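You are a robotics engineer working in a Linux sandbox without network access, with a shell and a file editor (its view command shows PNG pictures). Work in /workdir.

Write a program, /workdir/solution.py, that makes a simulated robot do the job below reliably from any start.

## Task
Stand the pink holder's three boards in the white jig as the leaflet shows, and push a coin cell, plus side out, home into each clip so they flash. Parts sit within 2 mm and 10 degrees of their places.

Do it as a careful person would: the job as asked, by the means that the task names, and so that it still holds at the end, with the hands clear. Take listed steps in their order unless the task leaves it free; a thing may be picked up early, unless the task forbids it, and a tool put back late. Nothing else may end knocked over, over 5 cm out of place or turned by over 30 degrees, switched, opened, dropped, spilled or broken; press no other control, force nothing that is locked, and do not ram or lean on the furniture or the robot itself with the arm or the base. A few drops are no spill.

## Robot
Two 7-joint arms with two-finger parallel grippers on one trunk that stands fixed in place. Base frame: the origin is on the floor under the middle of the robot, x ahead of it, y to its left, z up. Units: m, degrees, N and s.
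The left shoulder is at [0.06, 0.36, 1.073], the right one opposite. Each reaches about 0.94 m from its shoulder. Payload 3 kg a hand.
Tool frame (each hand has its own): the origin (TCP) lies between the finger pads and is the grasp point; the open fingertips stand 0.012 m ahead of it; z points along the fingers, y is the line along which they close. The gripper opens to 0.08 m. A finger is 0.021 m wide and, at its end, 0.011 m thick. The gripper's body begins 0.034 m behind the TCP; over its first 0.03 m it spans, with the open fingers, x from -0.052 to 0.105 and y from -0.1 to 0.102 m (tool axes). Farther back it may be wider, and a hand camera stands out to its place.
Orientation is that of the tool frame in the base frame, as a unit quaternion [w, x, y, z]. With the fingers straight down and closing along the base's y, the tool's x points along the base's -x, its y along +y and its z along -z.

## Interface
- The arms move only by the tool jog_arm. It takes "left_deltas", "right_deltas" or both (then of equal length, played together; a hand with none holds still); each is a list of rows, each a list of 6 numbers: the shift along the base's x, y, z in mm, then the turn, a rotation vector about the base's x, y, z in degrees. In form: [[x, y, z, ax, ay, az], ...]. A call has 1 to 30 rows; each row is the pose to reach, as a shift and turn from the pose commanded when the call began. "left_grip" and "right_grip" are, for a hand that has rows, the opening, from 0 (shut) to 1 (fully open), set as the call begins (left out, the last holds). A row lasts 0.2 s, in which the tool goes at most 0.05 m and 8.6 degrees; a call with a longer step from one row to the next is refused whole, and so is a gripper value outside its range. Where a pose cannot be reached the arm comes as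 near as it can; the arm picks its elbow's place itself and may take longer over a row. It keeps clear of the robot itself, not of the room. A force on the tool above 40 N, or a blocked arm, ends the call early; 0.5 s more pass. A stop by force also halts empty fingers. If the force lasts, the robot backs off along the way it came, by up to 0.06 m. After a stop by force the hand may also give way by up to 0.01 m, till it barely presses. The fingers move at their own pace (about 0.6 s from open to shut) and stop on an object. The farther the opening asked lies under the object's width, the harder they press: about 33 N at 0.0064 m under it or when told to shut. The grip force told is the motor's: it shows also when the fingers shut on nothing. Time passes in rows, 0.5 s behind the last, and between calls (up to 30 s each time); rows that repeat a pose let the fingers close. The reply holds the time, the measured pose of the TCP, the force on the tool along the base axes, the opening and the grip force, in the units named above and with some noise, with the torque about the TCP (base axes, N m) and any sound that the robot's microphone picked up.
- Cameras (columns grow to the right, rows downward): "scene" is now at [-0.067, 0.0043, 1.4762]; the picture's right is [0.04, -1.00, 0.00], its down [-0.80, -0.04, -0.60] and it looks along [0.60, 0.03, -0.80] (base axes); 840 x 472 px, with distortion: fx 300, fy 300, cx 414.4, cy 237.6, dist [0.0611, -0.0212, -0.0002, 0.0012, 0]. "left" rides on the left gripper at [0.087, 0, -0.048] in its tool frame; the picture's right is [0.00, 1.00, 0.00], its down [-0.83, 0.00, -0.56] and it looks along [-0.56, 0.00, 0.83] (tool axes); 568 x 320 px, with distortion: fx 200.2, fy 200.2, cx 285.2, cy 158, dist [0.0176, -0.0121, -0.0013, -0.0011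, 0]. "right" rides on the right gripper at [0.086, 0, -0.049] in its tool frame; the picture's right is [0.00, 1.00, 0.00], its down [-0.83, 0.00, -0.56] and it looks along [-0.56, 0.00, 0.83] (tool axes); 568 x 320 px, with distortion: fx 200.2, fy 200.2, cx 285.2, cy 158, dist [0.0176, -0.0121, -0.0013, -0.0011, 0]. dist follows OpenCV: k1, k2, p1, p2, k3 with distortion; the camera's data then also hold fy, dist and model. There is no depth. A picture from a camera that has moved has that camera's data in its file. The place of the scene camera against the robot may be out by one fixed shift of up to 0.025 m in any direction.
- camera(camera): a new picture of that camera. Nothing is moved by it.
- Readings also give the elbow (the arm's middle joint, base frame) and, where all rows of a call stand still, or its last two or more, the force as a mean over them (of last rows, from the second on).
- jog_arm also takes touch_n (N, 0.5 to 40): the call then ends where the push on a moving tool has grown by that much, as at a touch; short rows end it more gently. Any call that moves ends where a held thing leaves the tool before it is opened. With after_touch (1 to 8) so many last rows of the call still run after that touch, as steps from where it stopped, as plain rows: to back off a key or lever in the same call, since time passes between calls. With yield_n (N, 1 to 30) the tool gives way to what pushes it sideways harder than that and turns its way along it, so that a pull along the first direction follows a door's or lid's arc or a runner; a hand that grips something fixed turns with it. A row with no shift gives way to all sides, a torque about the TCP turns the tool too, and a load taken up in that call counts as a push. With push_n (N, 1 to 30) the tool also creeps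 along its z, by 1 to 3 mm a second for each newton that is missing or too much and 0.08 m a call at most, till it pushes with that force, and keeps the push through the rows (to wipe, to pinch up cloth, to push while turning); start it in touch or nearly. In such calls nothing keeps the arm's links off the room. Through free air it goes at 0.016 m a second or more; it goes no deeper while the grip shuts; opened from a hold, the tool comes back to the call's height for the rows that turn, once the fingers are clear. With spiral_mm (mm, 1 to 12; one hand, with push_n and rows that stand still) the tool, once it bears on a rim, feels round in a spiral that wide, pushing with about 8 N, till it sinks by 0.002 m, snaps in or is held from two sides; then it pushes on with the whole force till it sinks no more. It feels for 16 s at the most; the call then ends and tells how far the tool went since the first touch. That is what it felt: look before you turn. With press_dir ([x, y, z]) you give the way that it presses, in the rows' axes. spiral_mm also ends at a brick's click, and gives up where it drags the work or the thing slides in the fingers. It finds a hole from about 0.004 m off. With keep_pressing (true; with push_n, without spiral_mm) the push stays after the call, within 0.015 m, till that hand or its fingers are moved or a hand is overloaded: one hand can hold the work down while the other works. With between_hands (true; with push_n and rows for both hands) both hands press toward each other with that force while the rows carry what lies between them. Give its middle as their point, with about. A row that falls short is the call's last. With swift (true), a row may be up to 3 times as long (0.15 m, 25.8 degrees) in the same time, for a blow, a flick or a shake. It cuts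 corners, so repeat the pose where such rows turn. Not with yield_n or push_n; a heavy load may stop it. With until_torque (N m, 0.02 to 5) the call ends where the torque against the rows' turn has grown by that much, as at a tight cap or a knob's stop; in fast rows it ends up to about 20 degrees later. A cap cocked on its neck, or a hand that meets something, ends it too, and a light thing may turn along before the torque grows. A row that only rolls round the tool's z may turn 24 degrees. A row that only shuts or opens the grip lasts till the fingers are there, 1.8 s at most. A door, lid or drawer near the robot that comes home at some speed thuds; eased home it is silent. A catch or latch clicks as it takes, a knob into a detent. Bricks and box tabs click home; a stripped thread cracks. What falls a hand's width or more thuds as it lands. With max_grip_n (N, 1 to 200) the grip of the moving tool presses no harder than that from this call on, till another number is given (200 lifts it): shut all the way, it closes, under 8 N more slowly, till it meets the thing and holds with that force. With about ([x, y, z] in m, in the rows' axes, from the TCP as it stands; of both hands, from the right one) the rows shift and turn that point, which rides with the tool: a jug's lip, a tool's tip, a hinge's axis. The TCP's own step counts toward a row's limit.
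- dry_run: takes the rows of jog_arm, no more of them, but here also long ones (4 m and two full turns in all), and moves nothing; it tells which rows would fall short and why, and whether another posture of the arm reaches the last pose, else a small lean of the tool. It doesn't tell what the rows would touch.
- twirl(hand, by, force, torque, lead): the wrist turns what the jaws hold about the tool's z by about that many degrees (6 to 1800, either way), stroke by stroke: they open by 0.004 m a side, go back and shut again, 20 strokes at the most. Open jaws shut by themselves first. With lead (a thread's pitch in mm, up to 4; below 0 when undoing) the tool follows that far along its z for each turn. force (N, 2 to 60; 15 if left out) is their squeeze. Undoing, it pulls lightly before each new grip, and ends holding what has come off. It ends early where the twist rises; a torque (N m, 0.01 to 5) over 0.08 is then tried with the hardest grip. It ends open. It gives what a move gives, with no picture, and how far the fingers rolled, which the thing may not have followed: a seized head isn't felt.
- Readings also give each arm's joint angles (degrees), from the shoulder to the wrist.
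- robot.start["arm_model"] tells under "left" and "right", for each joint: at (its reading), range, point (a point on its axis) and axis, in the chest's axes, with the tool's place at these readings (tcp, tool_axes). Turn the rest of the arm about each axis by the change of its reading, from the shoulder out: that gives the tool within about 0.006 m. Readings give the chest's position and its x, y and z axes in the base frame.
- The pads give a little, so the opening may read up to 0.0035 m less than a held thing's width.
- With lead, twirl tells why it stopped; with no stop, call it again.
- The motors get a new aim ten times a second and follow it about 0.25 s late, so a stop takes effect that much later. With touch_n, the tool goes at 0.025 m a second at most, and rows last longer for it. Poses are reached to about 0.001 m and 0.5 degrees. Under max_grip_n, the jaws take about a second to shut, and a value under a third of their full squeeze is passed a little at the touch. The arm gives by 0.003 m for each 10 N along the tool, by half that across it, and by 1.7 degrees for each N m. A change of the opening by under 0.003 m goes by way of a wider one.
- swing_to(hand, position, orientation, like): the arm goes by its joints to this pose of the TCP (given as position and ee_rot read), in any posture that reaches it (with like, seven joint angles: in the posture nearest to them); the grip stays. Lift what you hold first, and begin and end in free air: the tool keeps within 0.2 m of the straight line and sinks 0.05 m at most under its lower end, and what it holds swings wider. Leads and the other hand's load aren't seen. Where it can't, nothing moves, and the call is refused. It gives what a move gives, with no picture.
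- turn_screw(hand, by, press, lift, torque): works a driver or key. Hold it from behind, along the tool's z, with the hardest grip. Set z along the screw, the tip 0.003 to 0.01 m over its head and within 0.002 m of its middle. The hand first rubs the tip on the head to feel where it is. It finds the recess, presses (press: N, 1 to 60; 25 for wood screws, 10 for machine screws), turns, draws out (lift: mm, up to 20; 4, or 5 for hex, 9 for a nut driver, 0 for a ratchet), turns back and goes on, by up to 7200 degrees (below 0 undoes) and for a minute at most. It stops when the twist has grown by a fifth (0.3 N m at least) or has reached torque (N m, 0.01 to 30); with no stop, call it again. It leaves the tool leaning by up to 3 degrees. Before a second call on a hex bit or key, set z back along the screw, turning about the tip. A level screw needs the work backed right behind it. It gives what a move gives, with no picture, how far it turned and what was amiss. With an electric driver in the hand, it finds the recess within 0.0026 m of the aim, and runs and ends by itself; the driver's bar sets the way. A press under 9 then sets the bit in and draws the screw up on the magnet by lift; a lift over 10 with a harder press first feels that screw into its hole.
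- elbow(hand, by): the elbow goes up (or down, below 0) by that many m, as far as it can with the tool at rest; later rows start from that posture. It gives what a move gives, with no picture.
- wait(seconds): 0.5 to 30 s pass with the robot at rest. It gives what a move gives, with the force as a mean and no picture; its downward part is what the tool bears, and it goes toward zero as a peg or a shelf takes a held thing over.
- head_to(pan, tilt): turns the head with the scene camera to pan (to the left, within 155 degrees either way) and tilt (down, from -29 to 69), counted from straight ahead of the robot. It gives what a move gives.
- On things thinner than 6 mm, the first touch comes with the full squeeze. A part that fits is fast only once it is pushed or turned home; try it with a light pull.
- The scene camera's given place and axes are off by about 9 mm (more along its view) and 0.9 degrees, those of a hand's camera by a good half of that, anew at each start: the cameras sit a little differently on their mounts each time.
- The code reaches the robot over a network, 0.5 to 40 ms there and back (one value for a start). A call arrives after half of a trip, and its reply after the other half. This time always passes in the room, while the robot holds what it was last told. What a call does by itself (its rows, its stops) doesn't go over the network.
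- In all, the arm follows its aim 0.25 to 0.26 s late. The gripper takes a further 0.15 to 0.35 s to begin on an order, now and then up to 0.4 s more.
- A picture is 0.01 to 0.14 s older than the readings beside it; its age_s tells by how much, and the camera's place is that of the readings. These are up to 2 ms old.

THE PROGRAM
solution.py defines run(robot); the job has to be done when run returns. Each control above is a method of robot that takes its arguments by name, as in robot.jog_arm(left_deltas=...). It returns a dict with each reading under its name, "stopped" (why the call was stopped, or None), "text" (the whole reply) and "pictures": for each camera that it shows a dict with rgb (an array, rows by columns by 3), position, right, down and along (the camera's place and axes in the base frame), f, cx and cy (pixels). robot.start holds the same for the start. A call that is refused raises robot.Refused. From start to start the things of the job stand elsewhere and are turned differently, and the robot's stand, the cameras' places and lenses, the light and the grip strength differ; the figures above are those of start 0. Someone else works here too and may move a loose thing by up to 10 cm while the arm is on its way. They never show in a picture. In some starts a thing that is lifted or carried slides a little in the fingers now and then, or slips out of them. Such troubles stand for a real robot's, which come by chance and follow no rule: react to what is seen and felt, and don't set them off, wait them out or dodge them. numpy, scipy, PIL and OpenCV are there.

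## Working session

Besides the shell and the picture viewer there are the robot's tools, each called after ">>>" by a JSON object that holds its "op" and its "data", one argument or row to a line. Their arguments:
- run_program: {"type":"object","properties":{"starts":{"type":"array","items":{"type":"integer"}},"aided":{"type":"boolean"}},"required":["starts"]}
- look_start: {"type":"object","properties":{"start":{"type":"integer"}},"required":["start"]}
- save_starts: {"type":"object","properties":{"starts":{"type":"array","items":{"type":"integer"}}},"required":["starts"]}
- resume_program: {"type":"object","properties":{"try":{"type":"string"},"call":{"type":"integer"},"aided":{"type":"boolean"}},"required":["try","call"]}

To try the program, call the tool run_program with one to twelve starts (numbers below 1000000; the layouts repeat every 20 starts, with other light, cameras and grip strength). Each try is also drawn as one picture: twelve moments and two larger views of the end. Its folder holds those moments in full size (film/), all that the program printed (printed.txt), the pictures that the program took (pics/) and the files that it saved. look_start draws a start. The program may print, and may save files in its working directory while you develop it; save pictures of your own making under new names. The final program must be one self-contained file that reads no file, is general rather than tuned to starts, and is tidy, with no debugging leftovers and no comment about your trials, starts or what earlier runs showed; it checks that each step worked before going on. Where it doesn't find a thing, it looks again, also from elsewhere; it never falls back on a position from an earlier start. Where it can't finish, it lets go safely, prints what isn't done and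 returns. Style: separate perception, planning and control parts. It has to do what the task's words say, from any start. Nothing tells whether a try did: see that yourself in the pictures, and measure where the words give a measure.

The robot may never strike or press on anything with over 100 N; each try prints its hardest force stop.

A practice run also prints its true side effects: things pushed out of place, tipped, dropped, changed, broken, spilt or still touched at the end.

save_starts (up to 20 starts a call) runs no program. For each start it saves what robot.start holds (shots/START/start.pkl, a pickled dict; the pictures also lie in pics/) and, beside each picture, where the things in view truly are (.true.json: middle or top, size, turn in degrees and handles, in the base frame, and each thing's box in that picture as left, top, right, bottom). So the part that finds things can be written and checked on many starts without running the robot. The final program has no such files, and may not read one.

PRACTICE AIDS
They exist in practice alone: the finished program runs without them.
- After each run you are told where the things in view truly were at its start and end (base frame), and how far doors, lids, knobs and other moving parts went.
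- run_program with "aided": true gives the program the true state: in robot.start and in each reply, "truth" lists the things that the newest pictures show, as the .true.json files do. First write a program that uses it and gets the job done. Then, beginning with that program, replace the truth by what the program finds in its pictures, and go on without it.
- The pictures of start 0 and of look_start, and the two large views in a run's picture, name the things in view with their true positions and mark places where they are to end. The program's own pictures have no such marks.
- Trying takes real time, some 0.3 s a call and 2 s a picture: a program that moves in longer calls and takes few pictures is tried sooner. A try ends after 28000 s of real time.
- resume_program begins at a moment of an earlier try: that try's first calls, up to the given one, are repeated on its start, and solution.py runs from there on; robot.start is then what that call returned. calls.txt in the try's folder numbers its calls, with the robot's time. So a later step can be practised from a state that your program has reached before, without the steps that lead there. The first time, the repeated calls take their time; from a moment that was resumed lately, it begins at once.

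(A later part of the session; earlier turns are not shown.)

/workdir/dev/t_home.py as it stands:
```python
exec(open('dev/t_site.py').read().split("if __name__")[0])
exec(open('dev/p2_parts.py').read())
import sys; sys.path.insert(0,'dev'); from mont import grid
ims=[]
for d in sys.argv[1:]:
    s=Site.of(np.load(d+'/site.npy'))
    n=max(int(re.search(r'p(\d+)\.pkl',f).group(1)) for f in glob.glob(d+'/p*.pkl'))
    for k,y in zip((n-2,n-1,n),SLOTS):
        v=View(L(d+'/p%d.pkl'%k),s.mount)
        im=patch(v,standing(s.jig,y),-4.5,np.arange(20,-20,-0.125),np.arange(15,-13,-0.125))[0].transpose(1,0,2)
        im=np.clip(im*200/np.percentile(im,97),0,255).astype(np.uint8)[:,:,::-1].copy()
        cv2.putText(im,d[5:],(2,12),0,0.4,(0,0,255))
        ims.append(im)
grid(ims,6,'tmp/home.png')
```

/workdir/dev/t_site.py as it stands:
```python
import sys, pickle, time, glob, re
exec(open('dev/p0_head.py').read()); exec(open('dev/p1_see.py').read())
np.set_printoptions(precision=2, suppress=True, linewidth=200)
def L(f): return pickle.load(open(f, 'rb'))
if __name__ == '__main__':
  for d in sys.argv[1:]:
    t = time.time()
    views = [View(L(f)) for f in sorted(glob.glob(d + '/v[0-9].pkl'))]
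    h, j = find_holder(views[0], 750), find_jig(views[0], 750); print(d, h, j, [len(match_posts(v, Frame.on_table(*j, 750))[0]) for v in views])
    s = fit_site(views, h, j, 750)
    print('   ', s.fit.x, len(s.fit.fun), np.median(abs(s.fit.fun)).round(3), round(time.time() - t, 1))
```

>>> {"op": "run_program", "data": {
  "starts": [100,101,102,103,104,105,106,107,108,109,110,111]
}}

```text
start 100: the program ran to its end; ended at 508 s after 260 calls; force stops 0; side effects: none; picture: runs/052_start100/film.png
truly, at the start (base frame, m): flasher board middle [0.41, -0.02, 0.768], turned 0.0 degrees; fresh coin cell middle [0.41, 0.13, 0.768], turned -90.0 degrees; fresh coin cell middle [0.41, 0.085, 0.768], turned -90.0 degrees; flasher board middle [0.41, -0.1, 0.768], turned 0.0 degrees; fresh coin cell middle [0.41, 0.04, 0.768], turned -90.0 degrees; leaflet middle [0.671, 0.015, 0.883], turned -90.0 degrees; strip of 13 circuit boards middle [0.816, 0.333, 0.777], turned 74.0 degrees; strip of 11 circuit boards middle [0.795, 0.368, 0.774], turned 87.0 degrees; strip of 14 circuit boards middle [0.822, 0.264, 0.753], turned -93.0 degrees; strip of 13 circuit boards middle [0.837, 0.304, 0.765], turned -94.0 degrees; strip of 13 circuit boards middle [0.835, 0.293, 0.759], turned 88.0 degrees; strip of 14 circuit boards middle [0.829, 0.341, 0.766], turned -91.0 degrees; strip of 14 circuit boards middle [0.843, 0.3, 0.753], turned -92.0 degrees; strip of 14 circuit boards middle [0.821, 0.369, 0.762], turned 94.0 degrees; strip of 14 circuit boards middle [0.84, 0.335, 0.759], turned 91.0 degrees; strip of 15 circuit boards middle [0.842, 0.342, 0.753], turned -89.0 degrees
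truly, at the end (base frame, m): flasher board middle [0.503, 0.071, 0.776], turned -90.0 degrees; fresh coin cell middle [0.502, 0.072, 0.776], turned -90.0 degrees; flasher board middle [0.503, 0.015, 0.776], turned -90.0 degrees; fresh coin cell middle [0.502, 0.016, 0.776], turned -88.0 degrees; flasher board middle [0.503, -0.04, 0.776], turned -90.0 degrees; fresh coin cell middle [0.502, -0.04, 0.776], turned -89.0 degrees; leaflet middle [0.671, 0.015, 0.883], turned -90.0 degrees; plug charger middle [0.615, 0.585, 0.762], turned 105.0 degrees
Done: three boards stand in the jig and flash.

start 101: the program ran to its end; ended at 499 s after 273 calls; force stops 0; side effects: none; picture: runs/052_start101/film.png
truly, at the start (base frame, m): fresh coin cell middle [0.41, 0.18, 0.768], turned -90.0 degrees; fresh coin cell middle [0.41, 0.135, 0.768], turned -90.0 degrees; fresh coin cell middle [0.41, 0.09, 0.768], turned -90.0 degrees; leaflet middle [0.675, 0.062, 0.883], turned -92.0 degrees; strip of 13 circuit boards middle [0.816, 0.383, 0.777], turned 74.0 degrees; strip of 11 circuit boards middle [0.795, 0.418, 0.774], turned 87.0 degrees; strip of 14 circuit boards middle [0.822, 0.314, 0.753], turned -93.0 degrees; strip of 13 circuit boards middle [0.837, 0.354, 0.765], turned -94.0 degrees; strip of 14 circuit boards middle [0.829, 0.391, 0.766], turned -91.0 degrees; strip of 13 circuit boards middle [0.835, 0.343, 0.759], turned 88.0 degrees; strip of 14 circuit boards middle [0.821, 0.419, 0.762], turned 94.0 degrees; strip of 14 circuit boards middle [0.842, 0.35, 0.753], turned -92.0 degrees; strip of 14 circuit boards middle [0.84, 0.385, 0.759], turned 91.0 degrees; strip of 14 circuit boards middle [0.823, 0.449, 0.767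], turned -82.0 degrees; strip of 15 circuit boards middle [0.842, 0.392, 0.753], turned -89.0 degrees; parts tray middle [0.86, -0.01, 0.767], turned 87.0 degrees
truly, at the end (base frame, m): flasher board middle [0.503, 0.121, 0.776], turned -90.0 degrees; fresh coin cell middle [0.502, 0.122, 0.776], turned -90.0 degrees; flasher board middle [0.503, 0.065, 0.776], turned -90.0 degrees; fresh coin cell middle [0.502, 0.066, 0.776], turned -88.0 degrees; flasher board middle [0.503, 0.009, 0.776], turned -90.0 degrees; fresh coin cell middle [0.502, 0.01, 0.776], turned -88.0 degrees; leaflet middle [0.675, 0.062, 0.883], turned -92.0 degrees; plug charger middle [0.615, 0.635, 0.762], turned 105.0 degrees
Done: three boards stand in the jig and flash.

start 102: the program ran to its end; ended at 468 s after 240 calls; force stops 0; side effects: none; picture: runs/052_start102/film.png
truly, at the start (base frame, m): fresh coin cell middle [0.31, 0.18, 0.768], turned -90.0 degrees; fresh coin cell middle [0.31, 0.135, 0.768], turned -90.0 degrees; flasher board middle [0.31, -0.05, 0.768], turned 0.0 degrees; fresh coin cell middle [0.31, 0.09, 0.768], turned -90.0 degrees; leaflet middle [0.556, 0.061, 0.883], turned -91.0 degrees; strip of 13 circuit boards middle [0.716, 0.383, 0.777], turned 74.0 degrees; strip of 11 circuit boards middle [0.695, 0.418, 0.774], turned 87.0 degrees; strip of 14 circuit boards middle [0.722, 0.314, 0.753], turned -93.0 degrees; strip of 13 circuit boards middle [0.737, 0.354, 0.765], turned -94.0 degrees; strip of 14 circuit boards middle [0.729, 0.391, 0.766], turned -91.0 degrees; strip of 13 circuit boards middle [0.735, 0.343, 0.759], turned 88.0 degrees; strip of 14 circuit boards middle [0.721, 0.419, 0.762],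 turned 94.0 degrees; strip of 14 circuit boards middle [0.742, 0.35, 0.753], turned -92.0 degrees; strip of 14 circuit boards middle [0.74, 0.385, 0.759], turned 91.0 degrees; strip of 14 circuit boards middle [0.723, 0.449, 0.767], turned -82.0 degrees; strip of 15 circuit boards middle [0.742, 0.392, 0.753], turned -89.0 degrees
truly, at the end (base frame, m): flasher board middle [0.403, 0.121, 0.776], turned -90.0 degrees; fresh coin cell middle [0.402, 0.122, 0.776], turned -89.0 degrees; flasher board middle [0.403, 0.065, 0.776], turned -90.0 degrees; fresh coin cell middle [0.402, 0.066, 0.776], turned -90.0 degrees; flasher board middle [0.403, 0.009, 0.776], turned -90.0 degrees; fresh coin cell middle [0.402, 0.01, 0.776], turned -88.0 degrees; leaflet middle [0.556, 0.061, 0.883], turned -91.0 degrees; plug charger middle [0.515, 0.635, 0.762], turned 105.0 degrees; strip of 9 circuit boards middle [0.664, 0.605, 0.757], turned 107.0 degrees; strip of 9 circuit boards middle [0.68, 0.535, 0.753], turned 100.0 degrees; strip of 11 circuit boards middle [0.699, 0.533, 0.766], turned 120.0 degrees; strip of 8 circuit boards middle [0.695, 0.568, 0.757], turned -77.0 degrees; strip of 10 circuit boards middle [0.699, 0.542, 0.759], turned -78.0 degrees; strip of 12 circuit boards middle [0.69, 0.589, 0.753], turned -77.0 degrees; strip of 11 circuit boards middle [0.695, 0.418, 0.774], turned 87.0 degrees; strip of 14 circuit boards middle [0.723, 0.449, 0.767], turned -82.0 degrees
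Done: three boards stand in the jig and flash.

start 103: the program ran to its end; ended at 451 s after 229 calls; force stops 0; side effects: none; picture: runs/052_start103/film.png
truly, at the start (base frame, m): flasher board middle [0.31, 0.03, 0.768], turned 0.0 degrees; fresh coin cell middle [0.31, 0.18, 0.768], turned -90.0 degrees; fresh coin cell middle [0.31, 0.135, 0.768], turned -90.0 degrees; flasher board middle [0.31, -0.05, 0.768], turned 0.0 degrees; fresh coin cell middle [0.31, 0.09, 0.768], turned -90.0 degrees; leaflet middle [0.556, 0.061, 0.883], turned -91.0 degrees; strip of 13 circuit boards middle [0.716, 0.383, 0.777], turned 74.0 degrees; strip of 11 circuit boards middle [0.695, 0.418, 0.774], turned 87.0 degrees; strip of 14 circuit boards middle [0.722, 0.314, 0.753], turned -93.0 degrees; strip of 13 circuit boards middle [0.737, 0.354, 0.765], turned -94.0 degrees; strip of 13 circuit boards middle [0.735, 0.343, 0.759], turned 88.0 degrees; strip of 14 circuit boards middle [0.729, 0.391, 0.766], turned -91.0 degrees; strip of 14 circuit boards middle [0.742, 0.35, 0.753], turned -92.0 degrees; strip of 14 circuit boards middle [0.721, 0.419, 0.762], turned 94.0 degrees; strip of 14 circuit boards middle [0.74, 0.385, 0.759], turned 91.0 degrees; strip of 14 circuit boards middle [0.723, 0.449, 0.767], turned -82.0 degrees
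truly, at the end (base frame, m): flasher board middle [0.403, 0.121, 0.776], turned -90.0 degrees; fresh coin cell middle [0.402, 0.122, 0.776], turned -90.0 degrees; flasher board middle [0.403, 0.065, 0.776], turned -90.0 degrees; fresh coin cell middle [0.402, 0.066, 0.776], turned -89.0 degrees; flasher board middle [0.403, 0.009, 0.776], turned -90.0 degrees; fresh coin cell middle [0.402, 0.009, 0.776], turned -91.0 degrees; leaflet middle [0.556, 0.061, 0.883], turned -91.0 degrees; plug charger middle [0.515, 0.635, 0.762], turned 105.0 degrees; strip of 9 circuit boards middle [0.664, 0.605, 0.757], turned 107.0 degrees; strip of 9 circuit boards middle [0.68, 0.535, 0.753], turned 100.0 degrees; strip of 11 circuit boards middle [0.699, 0.533, 0.766], turned 120.0 degrees; strip of 8 circuit boards middle [0.695, 0.568, 0.757], turned -77.0 degrees; strip of 12 circuit boards middle [0.69, 0.589, 0.753], turned -77.0 degrees; strip of 10 circuit boards middle [0.699, 0.542, 0.759], turned -78.0 degrees; strip of 11 circuit boards middle [0.695, 0.418, 0.774], turned 87.0 degrees
Done: three boards stand in the jig and flash.

start 104: the program ran to its end; ended at 505 s after 242 calls; force stops 0; side effects: none; picture: runs/052_start104/film.png
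truly, at the start (base frame, m): fresh coin cell middle [0.36, 0.18, 0.768], turned -90.0 degrees; fresh coin cell middle [0.36, 0.135, 0.768], turned -90.0 degrees; flasher board middle [0.36, -0.05, 0.768], turned 0.0 degrees; fresh coin cell middle [0.36, 0.09, 0.768], turned -90.0 degrees; leaflet middle [0.594, 0.062, 0.883], turned -89.0 degrees; strip of 13 circuit boards middle [0.766, 0.383, 0.777], turned 74.0 degrees; strip of 14 circuit boards middle [0.772, 0.314, 0.753], turned -93.0 degrees; strip of 11 circuit boards middle [0.745, 0.418, 0.774], turned 87.0 degrees; strip of 13 circuit boards middle [0.787, 0.354, 0.765], turned -94.0 degrees; strip of 13 circuit boards middle [0.785, 0.343, 0.759], turned 88.0 degrees; strip of 14 circuit boards middle [0.779, 0.39, 0.766], turned -91.0 degrees; strip of 14 circuit boards middle [0.793, 0.35, 0.753], turned -92.0 degrees; strip of 14 circuit boards middle [0.79, 0.385, 0.759], turned 91.0 degrees; strip of 14 circuit boards middle [0.771, 0.419, 0.762], turned 94.0 degrees; strip of 15 circuit boards middle [0.792, 0.392, 0.753], turned -89.0 degrees; strip of 14 circuit boards middle [0.773, 0.449, 0.767], turned -82.0 degrees
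truly, at the end (base frame, m): flasher board middle [0.453, 0.121, 0.776], turned -90.0 degrees; fresh coin cell middle [0.452, 0.122, 0.776], turned -90.0 degrees; flasher board middle [0.453, 0.065, 0.776], turned -90.0 degrees; fresh coin cell middle [0.452, 0.066, 0.776], turned -88.0 degrees; flasher board middle [0.453, 0.009, 0.776], turned -90.0 degrees; fresh coin cell middle [0.452, 0.01, 0.776], turned -90.0 degrees; leaflet middle [0.594, 0.062, 0.883], turned -89.0 degrees; plug charger middle [0.565, 0.635, 0.762], turned 105.0 degrees; strip of 9 circuit boards middle [0.714, 0.604, 0.757], turned 107.0 degrees
Done: three boards stand in the jig and flash.

start 105: the program ran to its end; ended at 489 s after 257 calls; force stops 0; side effects: none; picture: runs/052_start105/film.png
truly, at the start (base frame, m): flasher board middle [0.36, 0.08, 0.768], turned 0.0 degrees; fresh coin cell middle [0.36, 0.23, 0.768], turned -90.0 degrees; flasher board middle [0.36, 0.041, 0.768], turned -180.0 degrees; fresh coin cell middle [0.36, 0.185, 0.768], turned -90.0 degrees; flasher board middle [0.36, 0.0, 0.768], turned 0.0 degrees; fresh coin cell middle [0.36, 0.14, 0.768], turned -90.0 degrees; leaflet middle [0.621, 0.115, 0.883], turned -90.0 degrees; strip of 13 circuit boards middle [0.766, 0.433, 0.777], turned 74.0 degrees; strip of 14 circuit boards middle [0.772, 0.364, 0.753], turned -93.0 degrees; strip of 11 circuit boards middle [0.744, 0.468, 0.774], turned 87.0 degrees; strip of 13 circuit boards middle [0.787, 0.404, 0.765], turned -94.0 degrees; strip of 13 circuit boards middle [0.785, 0.393, 0.759], turned 88.0 degrees; strip of 14 circuit boards middle [0.779, 0.441, 0.766], turned -91.0 degrees; strip of 14 circuit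 boards middle [0.792, 0.4, 0.753], turned -92.0 degrees; strip of 14 circuit boards middle [0.79, 0.435, 0.759], turned 91.0 degrees; strip of 14 circuit boards middle [0.771, 0.469, 0.762], turned 94.0 degrees
truly, at the end (base frame, m): flasher board middle [0.453, 0.171, 0.776], turned -90.0 degrees; fresh coin cell middle [0.452, 0.172, 0.776], turned -89.0 degrees; flasher board middle [0.453, 0.115, 0.776], turned -90.0 degrees; fresh coin cell middle [0.452, 0.116, 0.776], turned -90.0 degrees; flasher board middle [0.453, 0.059, 0.776], turned -90.0 degrees; fresh coin cell middle [0.452, 0.06, 0.776], turned -88.0 degrees; leaflet middle [0.621, 0.115, 0.883], turned -90.0 degrees; plug charger middle [0.565, 0.685, 0.762], turned 105.0 degrees; strip of 9 circuit boards middle [0.714, 0.655, 0.757], turned 107.0 degrees
Done: three boards stand in the jig and flash.

start 106: the program ran to its end; ended at 525 s after 280 calls; force stops 0; side effects: none; picture: runs/052_start106/film.png
truly, at the start (base frame, m): flasher board middle [0.31, -0.07, 0.768], turned 0.0 degrees; fresh coin cell middle [0.31, 0.08, 0.768], turned -90.0 degrees; flasher board middle [0.31, -0.109, 0.768], turned -180.0 degrees; fresh coin cell middle [0.31, 0.035, 0.768], turned -90.0 degrees; flasher board middle [0.31, -0.15, 0.768], turned 0.0 degrees; fresh coin cell middle [0.31, -0.01, 0.768], turned -90.0 degrees; leaflet middle [0.571, -0.035, 0.883], turned -90.0 degrees; strip of 14 circuit boards middle [0.722, 0.214, 0.753], turned -93.0 degrees; strip of 13 circuit boards middle [0.716, 0.283, 0.777], turned 74.0 degrees; strip of 13 circuit boards middle [0.735, 0.243, 0.759], turned 88.0 degrees; strip of 11 circuit boards middle [0.695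, 0.318, 0.774], turned 87.0 degrees; strip of 13 circuit boards middle [0.737, 0.254, 0.765], turned -94.0 degrees; strip of 14 circuit boards middle [0.743, 0.25, 0.753], turned -92.0 degrees; strip of 14 circuit boards middle [0.729, 0.291, 0.766], turned -91.0 degrees; strip of 14 circuit boards middle [0.74, 0.285, 0.759], turned 91.0 degrees; strip of 14 circuit boards middle [0.721, 0.319, 0.762], turned 94.0 degrees
truly, at the end (base frame, m): flasher board middle [0.403, 0.021, 0.776], turned -90.0 degrees; fresh coin cell middle [0.402, 0.022, 0.776], turned -88.0 degrees; flasher board middle [0.403, -0.035, 0.776], turned -90.0 degrees; fresh coin cell middle [0.402, -0.034, 0.776], turned -88.0 degrees; flasher board middle [0.403, -0.09, 0.776], turned -90.0 degrees; fresh coin cell middle [0.402, -0.09, 0.776], turned -89.0 degrees; leaflet middle [0.571, -0.035, 0.883], turned -90.0 degrees; plug charger middle [0.515, 0.535, 0.762], turned 105.0 degrees; strip of 9 circuit boards middle [0.664, 0.505, 0.757], turned 107.0 degrees; strip of 9 circuit boards middle [0.68, 0.435, 0.753], turned 100.0 degrees; strip of 11 circuit boards middle [0.699, 0.433, 0.766], turned 120.0 degrees; strip of 10 circuit boards middle [0.699, 0.442, 0.759], turned -78.0 degrees; strip of 8 circuit boards middle [0.695, 0.468, 0.757], turned -77.0 degrees; strip of 12 circuit boards middle [0.69, 0.489, 0.753], turned -77.0 degrees; strip of 11 circuit boards middle [0.695, 0.318, 0.774], turned 87.0 degrees; strip of 14 circuit boards middle [0.723, 0.349, 0.767], turned -82.0 degrees
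Done: three boards stand in the jig and flash.

start 107: the program ran to its end; ended at 566 s after 286 calls; force stops 0; side effects: none; picture: runs/052_start107/film.png
truly, at the start (base frame, m): flasher board middle [0.31, 0.08, 0.768], turned 0.0 degrees; fresh coin cell middle [0.31, 0.23, 0.768], turned -90.0 degrees; flasher board middle [0.31, 0.041, 0.768], turned -180.0 degrees; fresh coin cell middle [0.31, 0.185, 0.768], turned -90.0 degrees; flasher board middle [0.31, 0.0, 0.768], turned 0.0 degrees; fresh coin cell middle [0.31, 0.14, 0.768], turned -90.0 degrees; leaflet middle [0.571, 0.115, 0.883], turned -90.0 degrees; strip of 13 circuit boards middle [0.716, 0.433, 0.777], turned 74.0 degrees; strip of 11 circuit boards middle [0.694, 0.468, 0.774], turned 87.0 degrees; strip of 13 circuit boards middle [0.737, 0.404, 0.765], turned -94.0 degrees; strip of 14 circuit boards middle [0.729, 0.441, 0.766], turned -91.0 degrees; strip of 14 circuit boards middle [0.722, 0.364, 0.753], turned -93.0 degrees; parts tray middle [0.76, 0.04, 0.767], turned 87.0 degrees; strip of 13 circuit boards middle [0.735, 0.393, 0.759], turned 88.0 degrees; strip of 14 circuit boards middle [0.721, 0.469, 0.762], turned 94.0 degrees; strip of 14 circuit boards middle [0.742, 0.4, 0.753], turned -92.0 degrees
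truly, at the end (base frame, m): flasher board middle [0.403, 0.172, 0.776], turned -90.0 degrees; fresh coin cell middle [0.402, 0.172, 0.776], turned -88.0 degrees; flasher board middle [0.403, 0.115, 0.776], turned -90.0 degrees; fresh coin cell middle [0.402, 0.116, 0.776], turned -89.0 degrees; flasher board middle [0.403, 0.059, 0.776], turned -90.0 degrees; fresh coin cell middle [0.402, 0.06, 0.776], turned -90.0 degrees; leaflet middle [0.571, 0.115, 0.883], turned -90.0 degrees; plug charger middle [0.515, 0.685, 0.762], turned 105.0 degrees; strip of 9 circuit boards middle [0.664, 0.655, 0.757], turned 107.0 degrees; strip of 9 circuit boards middle [0.68, 0.585, 0.753], turned 100.0 degrees; strip of 11 circuit boards middle [0.699, 0.583, 0.766], turned 120.0 degrees; strip of 8 circuit boards middle [0.695, 0.618, 0.757], turned -77.0 degrees; strip of 12 circuit boards middle [0.69, 0.639, 0.753], turned -77.0 degrees; strip of 10 circuit boards middle [0.699, 0.592, 0.759], turned -78.0 degrees; strip of 11 circuit boards middle [0.694, 0.468, 0.774], turned 87.0 degrees; strip of 14 circuit boards middle [0.723, 0.499, 0.767], turned -82.0 degrees
Done: three boards stand in the jig and flash.

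start 108: the program ran to its end; ended at 437 s after 224 calls; force stops 0; side effects: none; picture: runs/052_start108/film.png
truly, at the start (base frame, m): flasher board middle [0.36, 0.13, 0.768], turned 0.0 degrees; fresh coin cell middle [0.36, 0.28, 0.768], turned -90.0 degrees; flasher board middle [0.36, 0.091, 0.768], turned -180.0 degrees; fresh coin cell middle [0.36, 0.235, 0.768], turned -90.0 degrees; flasher board middle [0.36, 0.05, 0.768], turned 0.0 degrees; fresh coin cell middle [0.36, 0.19, 0.768], turned -90.0 degrees; leaflet middle [0.621, 0.165, 0.883], turned -90.0 degrees; strip of 13 circuit boards middle [0.766, 0.483, 0.777], turned 74.0 degrees; strip of 11 circuit boards middle [0.744, 0.518, 0.774], turned 87.0 degrees; strip of 14 circuit boards middle [0.772, 0.414, 0.753], turned -93.0 degrees; strip of 13 circuit boards middle [0.787, 0.454, 0.765], turned -94.0 degrees; strip of 13 circuit boards middle [0.785, 0.443, 0.759], turned 88.0 degrees; strip of 14 circuit boards middle [0.779, 0.491, 0.766], turned -91.0 degrees; strip of 14 circuit boards middle [0.771, 0.519, 0.762], turned 94.0 degrees; strip of 14 circuit boards middle [0.792, 0.45, 0.753], turned -92.0 degrees; strip of 14 circuit boards middle [0.79, 0.485, 0.759], turned 91.0 degrees
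truly, at the end (base frame, m): flasher board middle [0.453, 0.221, 0.776], turned -90.0 degrees; fresh coin cell middle [0.452, 0.221, 0.777], turned -90.0 degrees; flasher board middle [0.453, 0.165, 0.776], turned -90.0 degrees; fresh coin cell middle [0.452, 0.166, 0.776], turned -89.0 degrees; flasher board middle [0.453, 0.109, 0.776], turned -90.0 degrees; fresh coin cell middle [0.452, 0.11, 0.776], turned -90.0 degrees; leaflet middle [0.621, 0.165, 0.883], turned -90.0 degrees; plug charger middle [0.565, 0.735, 0.762], turned 105.0 degrees; strip of 9 circuit boards middle [0.714, 0.705, 0.757], turned 107.0 degrees
Done: three boards stand in the jig and flash.

start 109: the program ran to its end; ended at 501 s after 256 calls; force stops 0; side effects: none; picture: runs/052_start109/film.png
truly, at the start (base frame, m): flasher board middle [0.31, -0.02, 0.768], turned 0.0 degrees; fresh coin cell middle [0.31, 0.13, 0.768], turned -90.0 degrees; flasher board middle [0.31, -0.059, 0.768], turned -180.0 degrees; fresh coin cell middle [0.31, 0.085, 0.768], turned -90.0 degrees; flasher board middle [0.31, -0.1, 0.768], turned 0.0 degrees; fresh coin cell middle [0.31, 0.04, 0.768], turned -90.0 degrees; leaflet middle [0.571, 0.015, 0.883], turned -90.0 degrees; strip of 14 circuit boards middle [0.722, 0.264, 0.753], turned -93.0 degrees; strip of 13 circuit boards middle [0.716, 0.333, 0.777], turned 74.0 degrees; strip of 13 circuit boards middle [0.737, 0.304, 0.765], turned -94.0 degrees; strip of 13 circuit boards middle [0.735, 0.293, 0.759], turned 88.0 degrees; strip of 11 circuit boards middle [0.695, 0.368, 0.774], turned 87.0 degrees; strip of 14 circuit boards middle [0.743, 0.3, 0.753], turned -92.0 degrees; strip of 14 circuit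 boards middle [0.729, 0.341, 0.766], turned -91.0 degrees; strip of 14 circuit boards middle [0.74, 0.335, 0.759], turned 91.0 degrees; parts tray middle [0.76, -0.06, 0.767], turned 87.0 degrees
truly, at the end (base frame, m): flasher board middle [0.403, 0.072, 0.776], turned -90.0 degrees; fresh coin cell middle [0.402, 0.072, 0.776], turned -90.0 degrees; flasher board middle [0.403, 0.015, 0.776], turned -90.0 degrees; fresh coin cell middle [0.402, 0.016, 0.776], turned -88.0 degrees; flasher board middle [0.403, -0.04, 0.776], turned -90.0 degrees; fresh coin cell middle [0.402, -0.04, 0.776], turned -89.0 degrees; leaflet middle [0.571, 0.015, 0.883], turned -90.0 degrees; plug charger middle [0.515, 0.585, 0.762], turned 105.0 degrees; strip of 9 circuit boards middle [0.664, 0.555, 0.757], turned 107.0 degrees; strip of 9 circuit boards middle [0.68, 0.485, 0.753], turned 100.0 degrees; strip of 11 circuit boards middle [0.699, 0.483, 0.766], turned 120.0 degrees; strip of 8 circuit boards middle [0.695, 0.518, 0.757], turned -77.0 degrees; strip of 10 circuit boards middle [0.699, 0.492, 0.759], turned -78.0 degrees; strip of 12 circuit boards middle [0.69, 0.539, 0.753], turned -77.0 degrees; strip of 11 circuit boards middle [0.695, 0.368, 0.774], turned 87.0 degrees; strip of 14 circuit boards middle [0.723, 0.399, 0.767], turned -82.0 degrees
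Done: three boards stand in the jig and flash.

start 110: the program ran to its end; ended at 476 s after 254 calls; force stops 0; side effects: none; picture: runs/052_start110/film.png
truly, at the start (base frame, m): flasher board middle [0.31, 0.03, 0.768], turned 0.0 degrees; fresh coin cell middle [0.31, 0.18, 0.768], turned -90.0 degrees; fresh coin cell middle [0.31, 0.135, 0.768], turned -90.0 degrees; flasher board middle [0.31, -0.05, 0.768], turned 0.0 degrees; fresh coin cell middle [0.31, 0.09, 0.768], turned -90.0 degrees; leaflet middle [0.571, 0.065, 0.883], turned -90.0 degrees; strip of 13 circuit boards middle [0.716, 0.383, 0.777], turned 74.0 degrees; strip of 14 circuit boards middle [0.722, 0.314, 0.753], turned -93.0 degrees; strip of 11 circuit boards middle [0.695, 0.418, 0.774], turned 87.0 degrees; strip of 13 circuit boards middle [0.737, 0.354, 0.765], turned -94.0 degrees; strip of 13 circuit boards middle [0.735, 0.343, 0.759], turned 88.0 degrees; strip of 14 circuit boards middle [0.729, 0.39, 0.766], turned -91.0 degrees; strip of 14 circuit boards middle [0.743, 0.35, 0.753], turned -92.0 degrees; strip of 14 circuit boards middle [0.74, 0.385, 0.759], turned 91.0 degrees; strip of 14 circuit boards middle [0.721, 0.419, 0.762], turned 94.0 degrees; strip of 15 circuit boards middle [0.742, 0.392, 0.753], turned -89.0 degrees
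truly, at the end (base frame, m): flasher board middle [0.403, 0.121, 0.776], turned -90.0 degrees; fresh coin cell middle [0.402, 0.121, 0.776], turned -90.0 degrees; flasher board middle [0.403, 0.065, 0.776], turned -90.0 degrees; fresh coin cell middle [0.402, 0.066, 0.776], turned -88.0 degrees; flasher board middle [0.403, 0.009, 0.776], turned -90.0 degrees; fresh coin cell middle [0.402, 0.009, 0.776], turned -88.0 degrees; leaflet middle [0.571, 0.065, 0.883], turned -90.0 degrees; plug charger middle [0.515, 0.635, 0.762], turned 105.0 degrees; strip of 9 circuit boards middle [0.664, 0.604, 0.757], turned 107.0 degrees; strip of 9 circuit boards middle [0.68, 0.534, 0.753], turned 100.0 degrees; strip of 11 circuit boards middle [0.699, 0.533, 0.766], turned 120.0 degrees; strip of 12 circuit boards middle [0.69, 0.589, 0.753], turned -77.0 degrees; strip of 8 circuit boards middle [0.695, 0.568, 0.757], turned -77.0 degrees; strip of 10 circuit boards middle [0.699, 0.541, 0.759], turned -78.0 degrees; strip of 11 circuit boards middle [0.695, 0.418, 0.774], turned 87.0 degrees
Done: three boards stand in the jig and flash.

start 111: the program ran to its end; ended at 458 s after 235 calls; force stops 0; side effects: none; picture: runs/052_start111/film.png
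truly, at the start (base frame, m): flasher board middle [0.31, 0.08, 0.768], turned 0.0 degrees; fresh coin cell middle [0.31, 0.23, 0.768], turned -90.0 degrees; flasher board middle [0.31, 0.041, 0.768], turned -180.0 degrees; fresh coin cell middle [0.31, 0.185, 0.768], turned -90.0 degrees; flasher board middle [0.31, 0.0, 0.768], turned 0.0 degrees; fresh coin cell middle [0.31, 0.14, 0.768], turned -90.0 degrees; leaflet middle [0.571, 0.115, 0.883], turned -90.0 degrees; strip of 13 circuit boards middle [0.716, 0.433, 0.777], turned 74.0 degrees; strip of 11 circuit boards middle [0.694, 0.468, 0.774], turned 87.0 degrees; strip of 13 circuit boards middle [0.737, 0.404, 0.765], turned -94.0 degrees; strip of 14 circuit boards middle [0.722, 0.364, 0.753], turned -93.0 degrees; strip of 13 circuit boards middle [0.735, 0.393, 0.759], turned 88.0 degrees; strip of 14 circuit boards middle [0.729, 0.441, 0.766], turned -91.0 degrees; strip of 14 circuit boards middle [0.742, 0.4, 0.753], turned -92.0 degrees; strip of 14 circuit boards middle [0.74, 0.435, 0.759], turned 91.0 degrees; strip of 14 circuit boards middle [0.721, 0.469, 0.762], turned 94.0 degrees
truly, at the end (base frame, m): flasher board middle [0.403, 0.171, 0.776], turned -90.0 degrees; fresh coin cell middle [0.402, 0.171, 0.776], turned -89.0 degrees; flasher board middle [0.403, 0.115, 0.776], turned -90.0 degrees; fresh coin cell middle [0.402, 0.116, 0.776], turned -90.0 degrees; flasher board middle [0.403, 0.059, 0.776], turned -90.0 degrees; fresh coin cell middle [0.402, 0.06, 0.776], turned -90.0 degrees; leaflet middle [0.571, 0.115, 0.883], turned -90.0 degrees; plug charger middle [0.515, 0.685, 0.762], turned 105.0 degrees; strip of 9 circuit boards middle [0.664, 0.655, 0.757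], turned 107.0 degrees; strip of 9 circuit boards middle [0.68, 0.585, 0.753], turned 100.0 degrees; strip of 11 circuit boards middle [0.699, 0.583, 0.766], turned 120.0 degrees; strip of 8 circuit boards middle [0.695, 0.618, 0.757], turned -77.0 degrees; strip of 10 circuit boards middle [0.699, 0.592, 0.759], turned -78.0 degrees; strip of 12 circuit boards middle [0.69, 0.639, 0.753], turned -77.0 degrees; strip of 11 circuit boards middle [0.694, 0.468, 0.774], turned 87.0 degrees; strip of 14 circuit boards middle [0.723, 0.499, 0.767], turned -82.0 degrees
Done: three boards stand in the jig and flash.
```

```bash
cd /workdir && for d in runs/052_*; do echo == $d; grep -E ' (stroke|home|stopped|mishap|lamps) |!!' $d/log.txt | awk '/stroke/{a=a" "$4"/"$5} /stopped/{a=a" STOP"} /mishap/{print} /lamps/{if(a!="")print a; a=""}' | cut -c1-200; done; python dev/t_home.py runs/052_start10[0-9] runs/052_start11[01]
```

```text
== runs/052_start100
 30.40/30.20 30.10/29.90 29.40/29.30 28.50/27.80 25.60/26.30 24.00/26.50
 30.80/30.50 29.70/28.90 27.80/27.30 25.30/26.20 25.30/26.10
 31.00/30.60 30.60/30.20 30.10/29.60 29.00/28.20 26.00/26.40 24.90/26.40
== runs/052_start101
 29.90/29.50 28.40/28.30 26.60/26.60 25.40/26.10
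 30.30/29.70 28.60/28.20 25.00/25.80 25.80/26.00
 30.20/29.60 29.20/28.30 27.40/27.10 25.60/26.00 25.20/25.70
 26.10/26.10 25.10/26.10
== runs/052_start102
 30.50/29.40 29.00/28.10 26.40/26.40 25.60/26.10
 30.00/29.30 28.80/28.30 26.40/26.10 25.30/26.00
 30.20/29.80 29.50/29.30 28.80/28.00 26.60/26.30 25.60/26.20
== runs/052_start103
 30.00/30.00 29.80/29.10 28.10/27.70 25.50/26.00 25.10/25.60
 29.30/29.10 28.60/28.00 27.00/26.30 25.30/25.90
 29.40/29.10 27.70/27.80 22.00/22.00 25.60/25.90 25.30/26.00
== runs/052_start104
 30.00/30.10 29.90/29.80 29.40/29.40 28.80/28.40 26.50/26.70 25.30/26.40 25.50/26.10
 30.40/30.30 30.40/30.00 29.60/29.00 28.30/28.30 26.90/27.00 25.20/26.40 25.80/26.40
 30.10/30.00 29.40/28.40 27.80/27.60 25.60/26.00 25.80/25.80
== runs/052_start105
 30.50/30.10 29.60/29.50 27.30/26.60 25.10/26.30
 30.40/30.00 30.10/29.60 28.30/28.20 26.00/26.60 23.70/23.70 25.70/26.10
 30.30/29.70 29.40/28.90 28.20/28.20 25.00/25.10 25.30/26.20
== runs/052_start106
 30.90/30.70 30.30/30.20 30.10/29.90 29.70/29.20 28.10/27.60 26.00/26.20 24.90/26.30
 30.90/30.00 30.30/29.30 29.30/28.70 27.60/27.70 25.20/26.30 25.70/26.10
 30.60/29.80 29.00/28.70 26.90/26.90 25.30/26.10 25.50/25.70
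== runs/052_start107
 31.50/30.60 30.60/30.20 30.40/30.50 30.60/30.30 30.60/29.80 29.30/28.70 27.70/27.70 25.80/26.30 25.10/26.00
 31.80/30.80 30.00/30.00 30.00/29.90 30.00/29.90 28.90/28.30 26.70/26.60 25.30/26.70 25.50/26.30
 30.60/29.30 28.40/27.80 26.20/26.60 25.20/25.90
== runs/052_start108
 29.70/28.90 27.50/26.60 25.50/26.10
 29.70/29.20 28.00/27.60 25.80/26.20 25.10/25.80
 29.60/29.50 28.50/28.20 25.80/26.60 23.40/23.40 25.10/25.80
== runs/052_start109
 30.50/30.10 30.00/29.70 29.10/29.00 28.10/28.10 25.90/26.20 25.00/26.00
 30.30/30.10 29.80/29.60 28.40/27.60 26.00/26.40 25.40/26.00
 30.00/30.00 29.00/28.80 27.10/27.10 25.90/26.20 25.60/25.80
== runs/052_start110
 30.20/29.30 28.40/28.40 25.90/26.10 25.20/26.60
 30.40/29.70 29.60/29.00 27.60/26.90 24.70/26.20 25.10/26.20
 29.80/29.70 29.60/28.90 27.40/27.20 25.50/26.20 24.90/26.30
== runs/052_start111
 30.10/29.90 29.40/29.40 27.80/27.40 23.30/23.30 25.40/26.10 25.20/25.90
 30.10/30.00 28.90/27.70 24.90/26.10 25.40/26.10
 29.40/29.40 28.90/28.00 26.90/27.20 23.80/23.80 25.70/26.00 25.60/26.10
```

View /workdir/runs/052_start108/film.png

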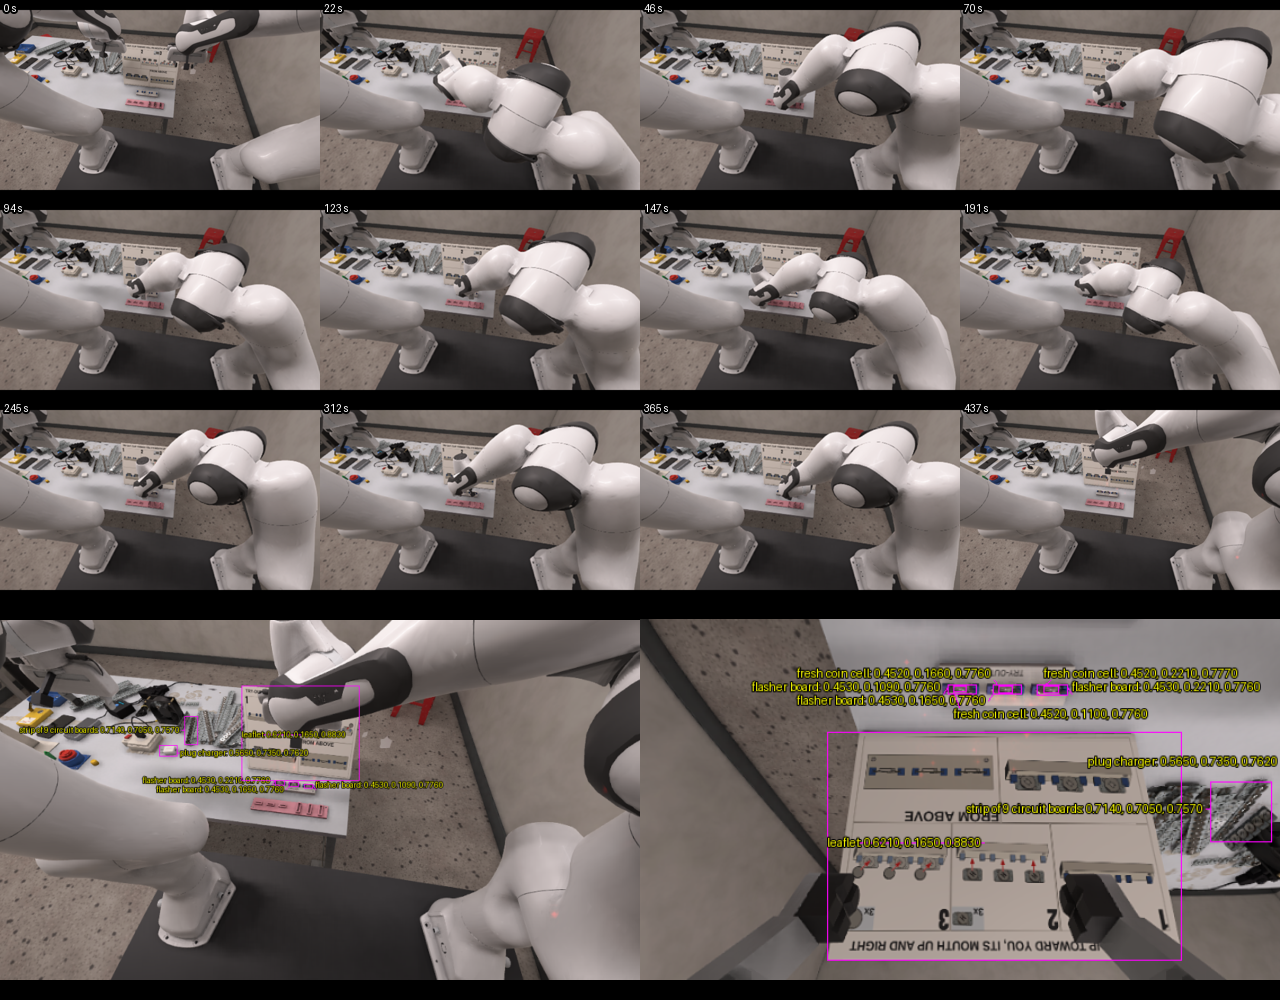

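```bash
cd /workdir && grep -h lamps runs/052_start101/log.txt | cut -c1-400; echo; for d in runs/052_*; do grep -h lamps $d/log.txt | python -c "
import sys,re
print([len(re.findall(r'\[([^\[\]]*)\]',l.split('lamps')[1])[0].split()) for l in sys.stdin])"; done; grep -n -E 'camera|wait' runs/052_start101/calls.txt | tail -42 | tr '\n' ';'
```

```text
[134 p23] lamps [[136.34 143.53 145.35 146.62  92.26]]
[179 p29] lamps [[123.38 130.52 129.19 129.66  69.51]]
[242 p42] lamps [[125.99 125.74 129.   132.45 137.03 131.56 124.09 121.02 132.33 133.16 126.77 127.57]]
[261 p44] lamps [[ 41.48 135.62]]
[265 p46] lamps [[137.85  93.11] [131.87  64.75] [126.64  39.84]]

[5, 5, 5, 3]
[5, 5, 12, 2, 2]
[4, 2, 2, 2]
[2, 5, 2, 4]
[2, 5, 2, 2]
[2, 2, 5, 2]
[5, 11, 5, 4]
[4, 2, 2, 2]
[4, 2, 2, 3]
[2, 2, 5, 2]
[2, 2, 7, 2]
[7, 4, 2, 2]
171:171 323.4 s camera;172:172 324.4 s wait;173:173 324.5 s camera;174:174 325.7 s wait;175:175 325.7 s camera;176:176 326.8 s wait;177:177 326.8 s camera;178:178 328.2 s wait;179:179 328.2 s camera;182:182 334.3 s camera;220:220 431.0 s camera;221:221 432.0 s wait;222:222 432.0 s camera;223:223 433.3 s wait;224:224 433.3 s camera;225:225 434.4 s wait;226:226 434.4 s camera;227:227 435.8 s wait;228:228 435.8 s camera;229:229 437.0 s wait;230:230 437.0 s camera;231:231 438.0 s wait;232:232 438.1 s camera;233:233 439.4 s wait;234:234 439.4 s camera;235:235 440.5 s wait;236:236 440.5 s camera;237:237 442.1 s wait;238:238 442.1 s camera;239:239 443.3 s wait;240:240 443.3 s camera;241:241 444.4 s wait;242:242 444.4 s camera;259:259 485.3 s camera;260:260 486.3 s wait;261:261 486.3 s camera;263:263 487.5 s camera;264:264 488.6 s wait;265:265 488.6 s camera;268:268 494.7 s camera;270:270 496.1 s camera;272:272 497.5 s camera;
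```

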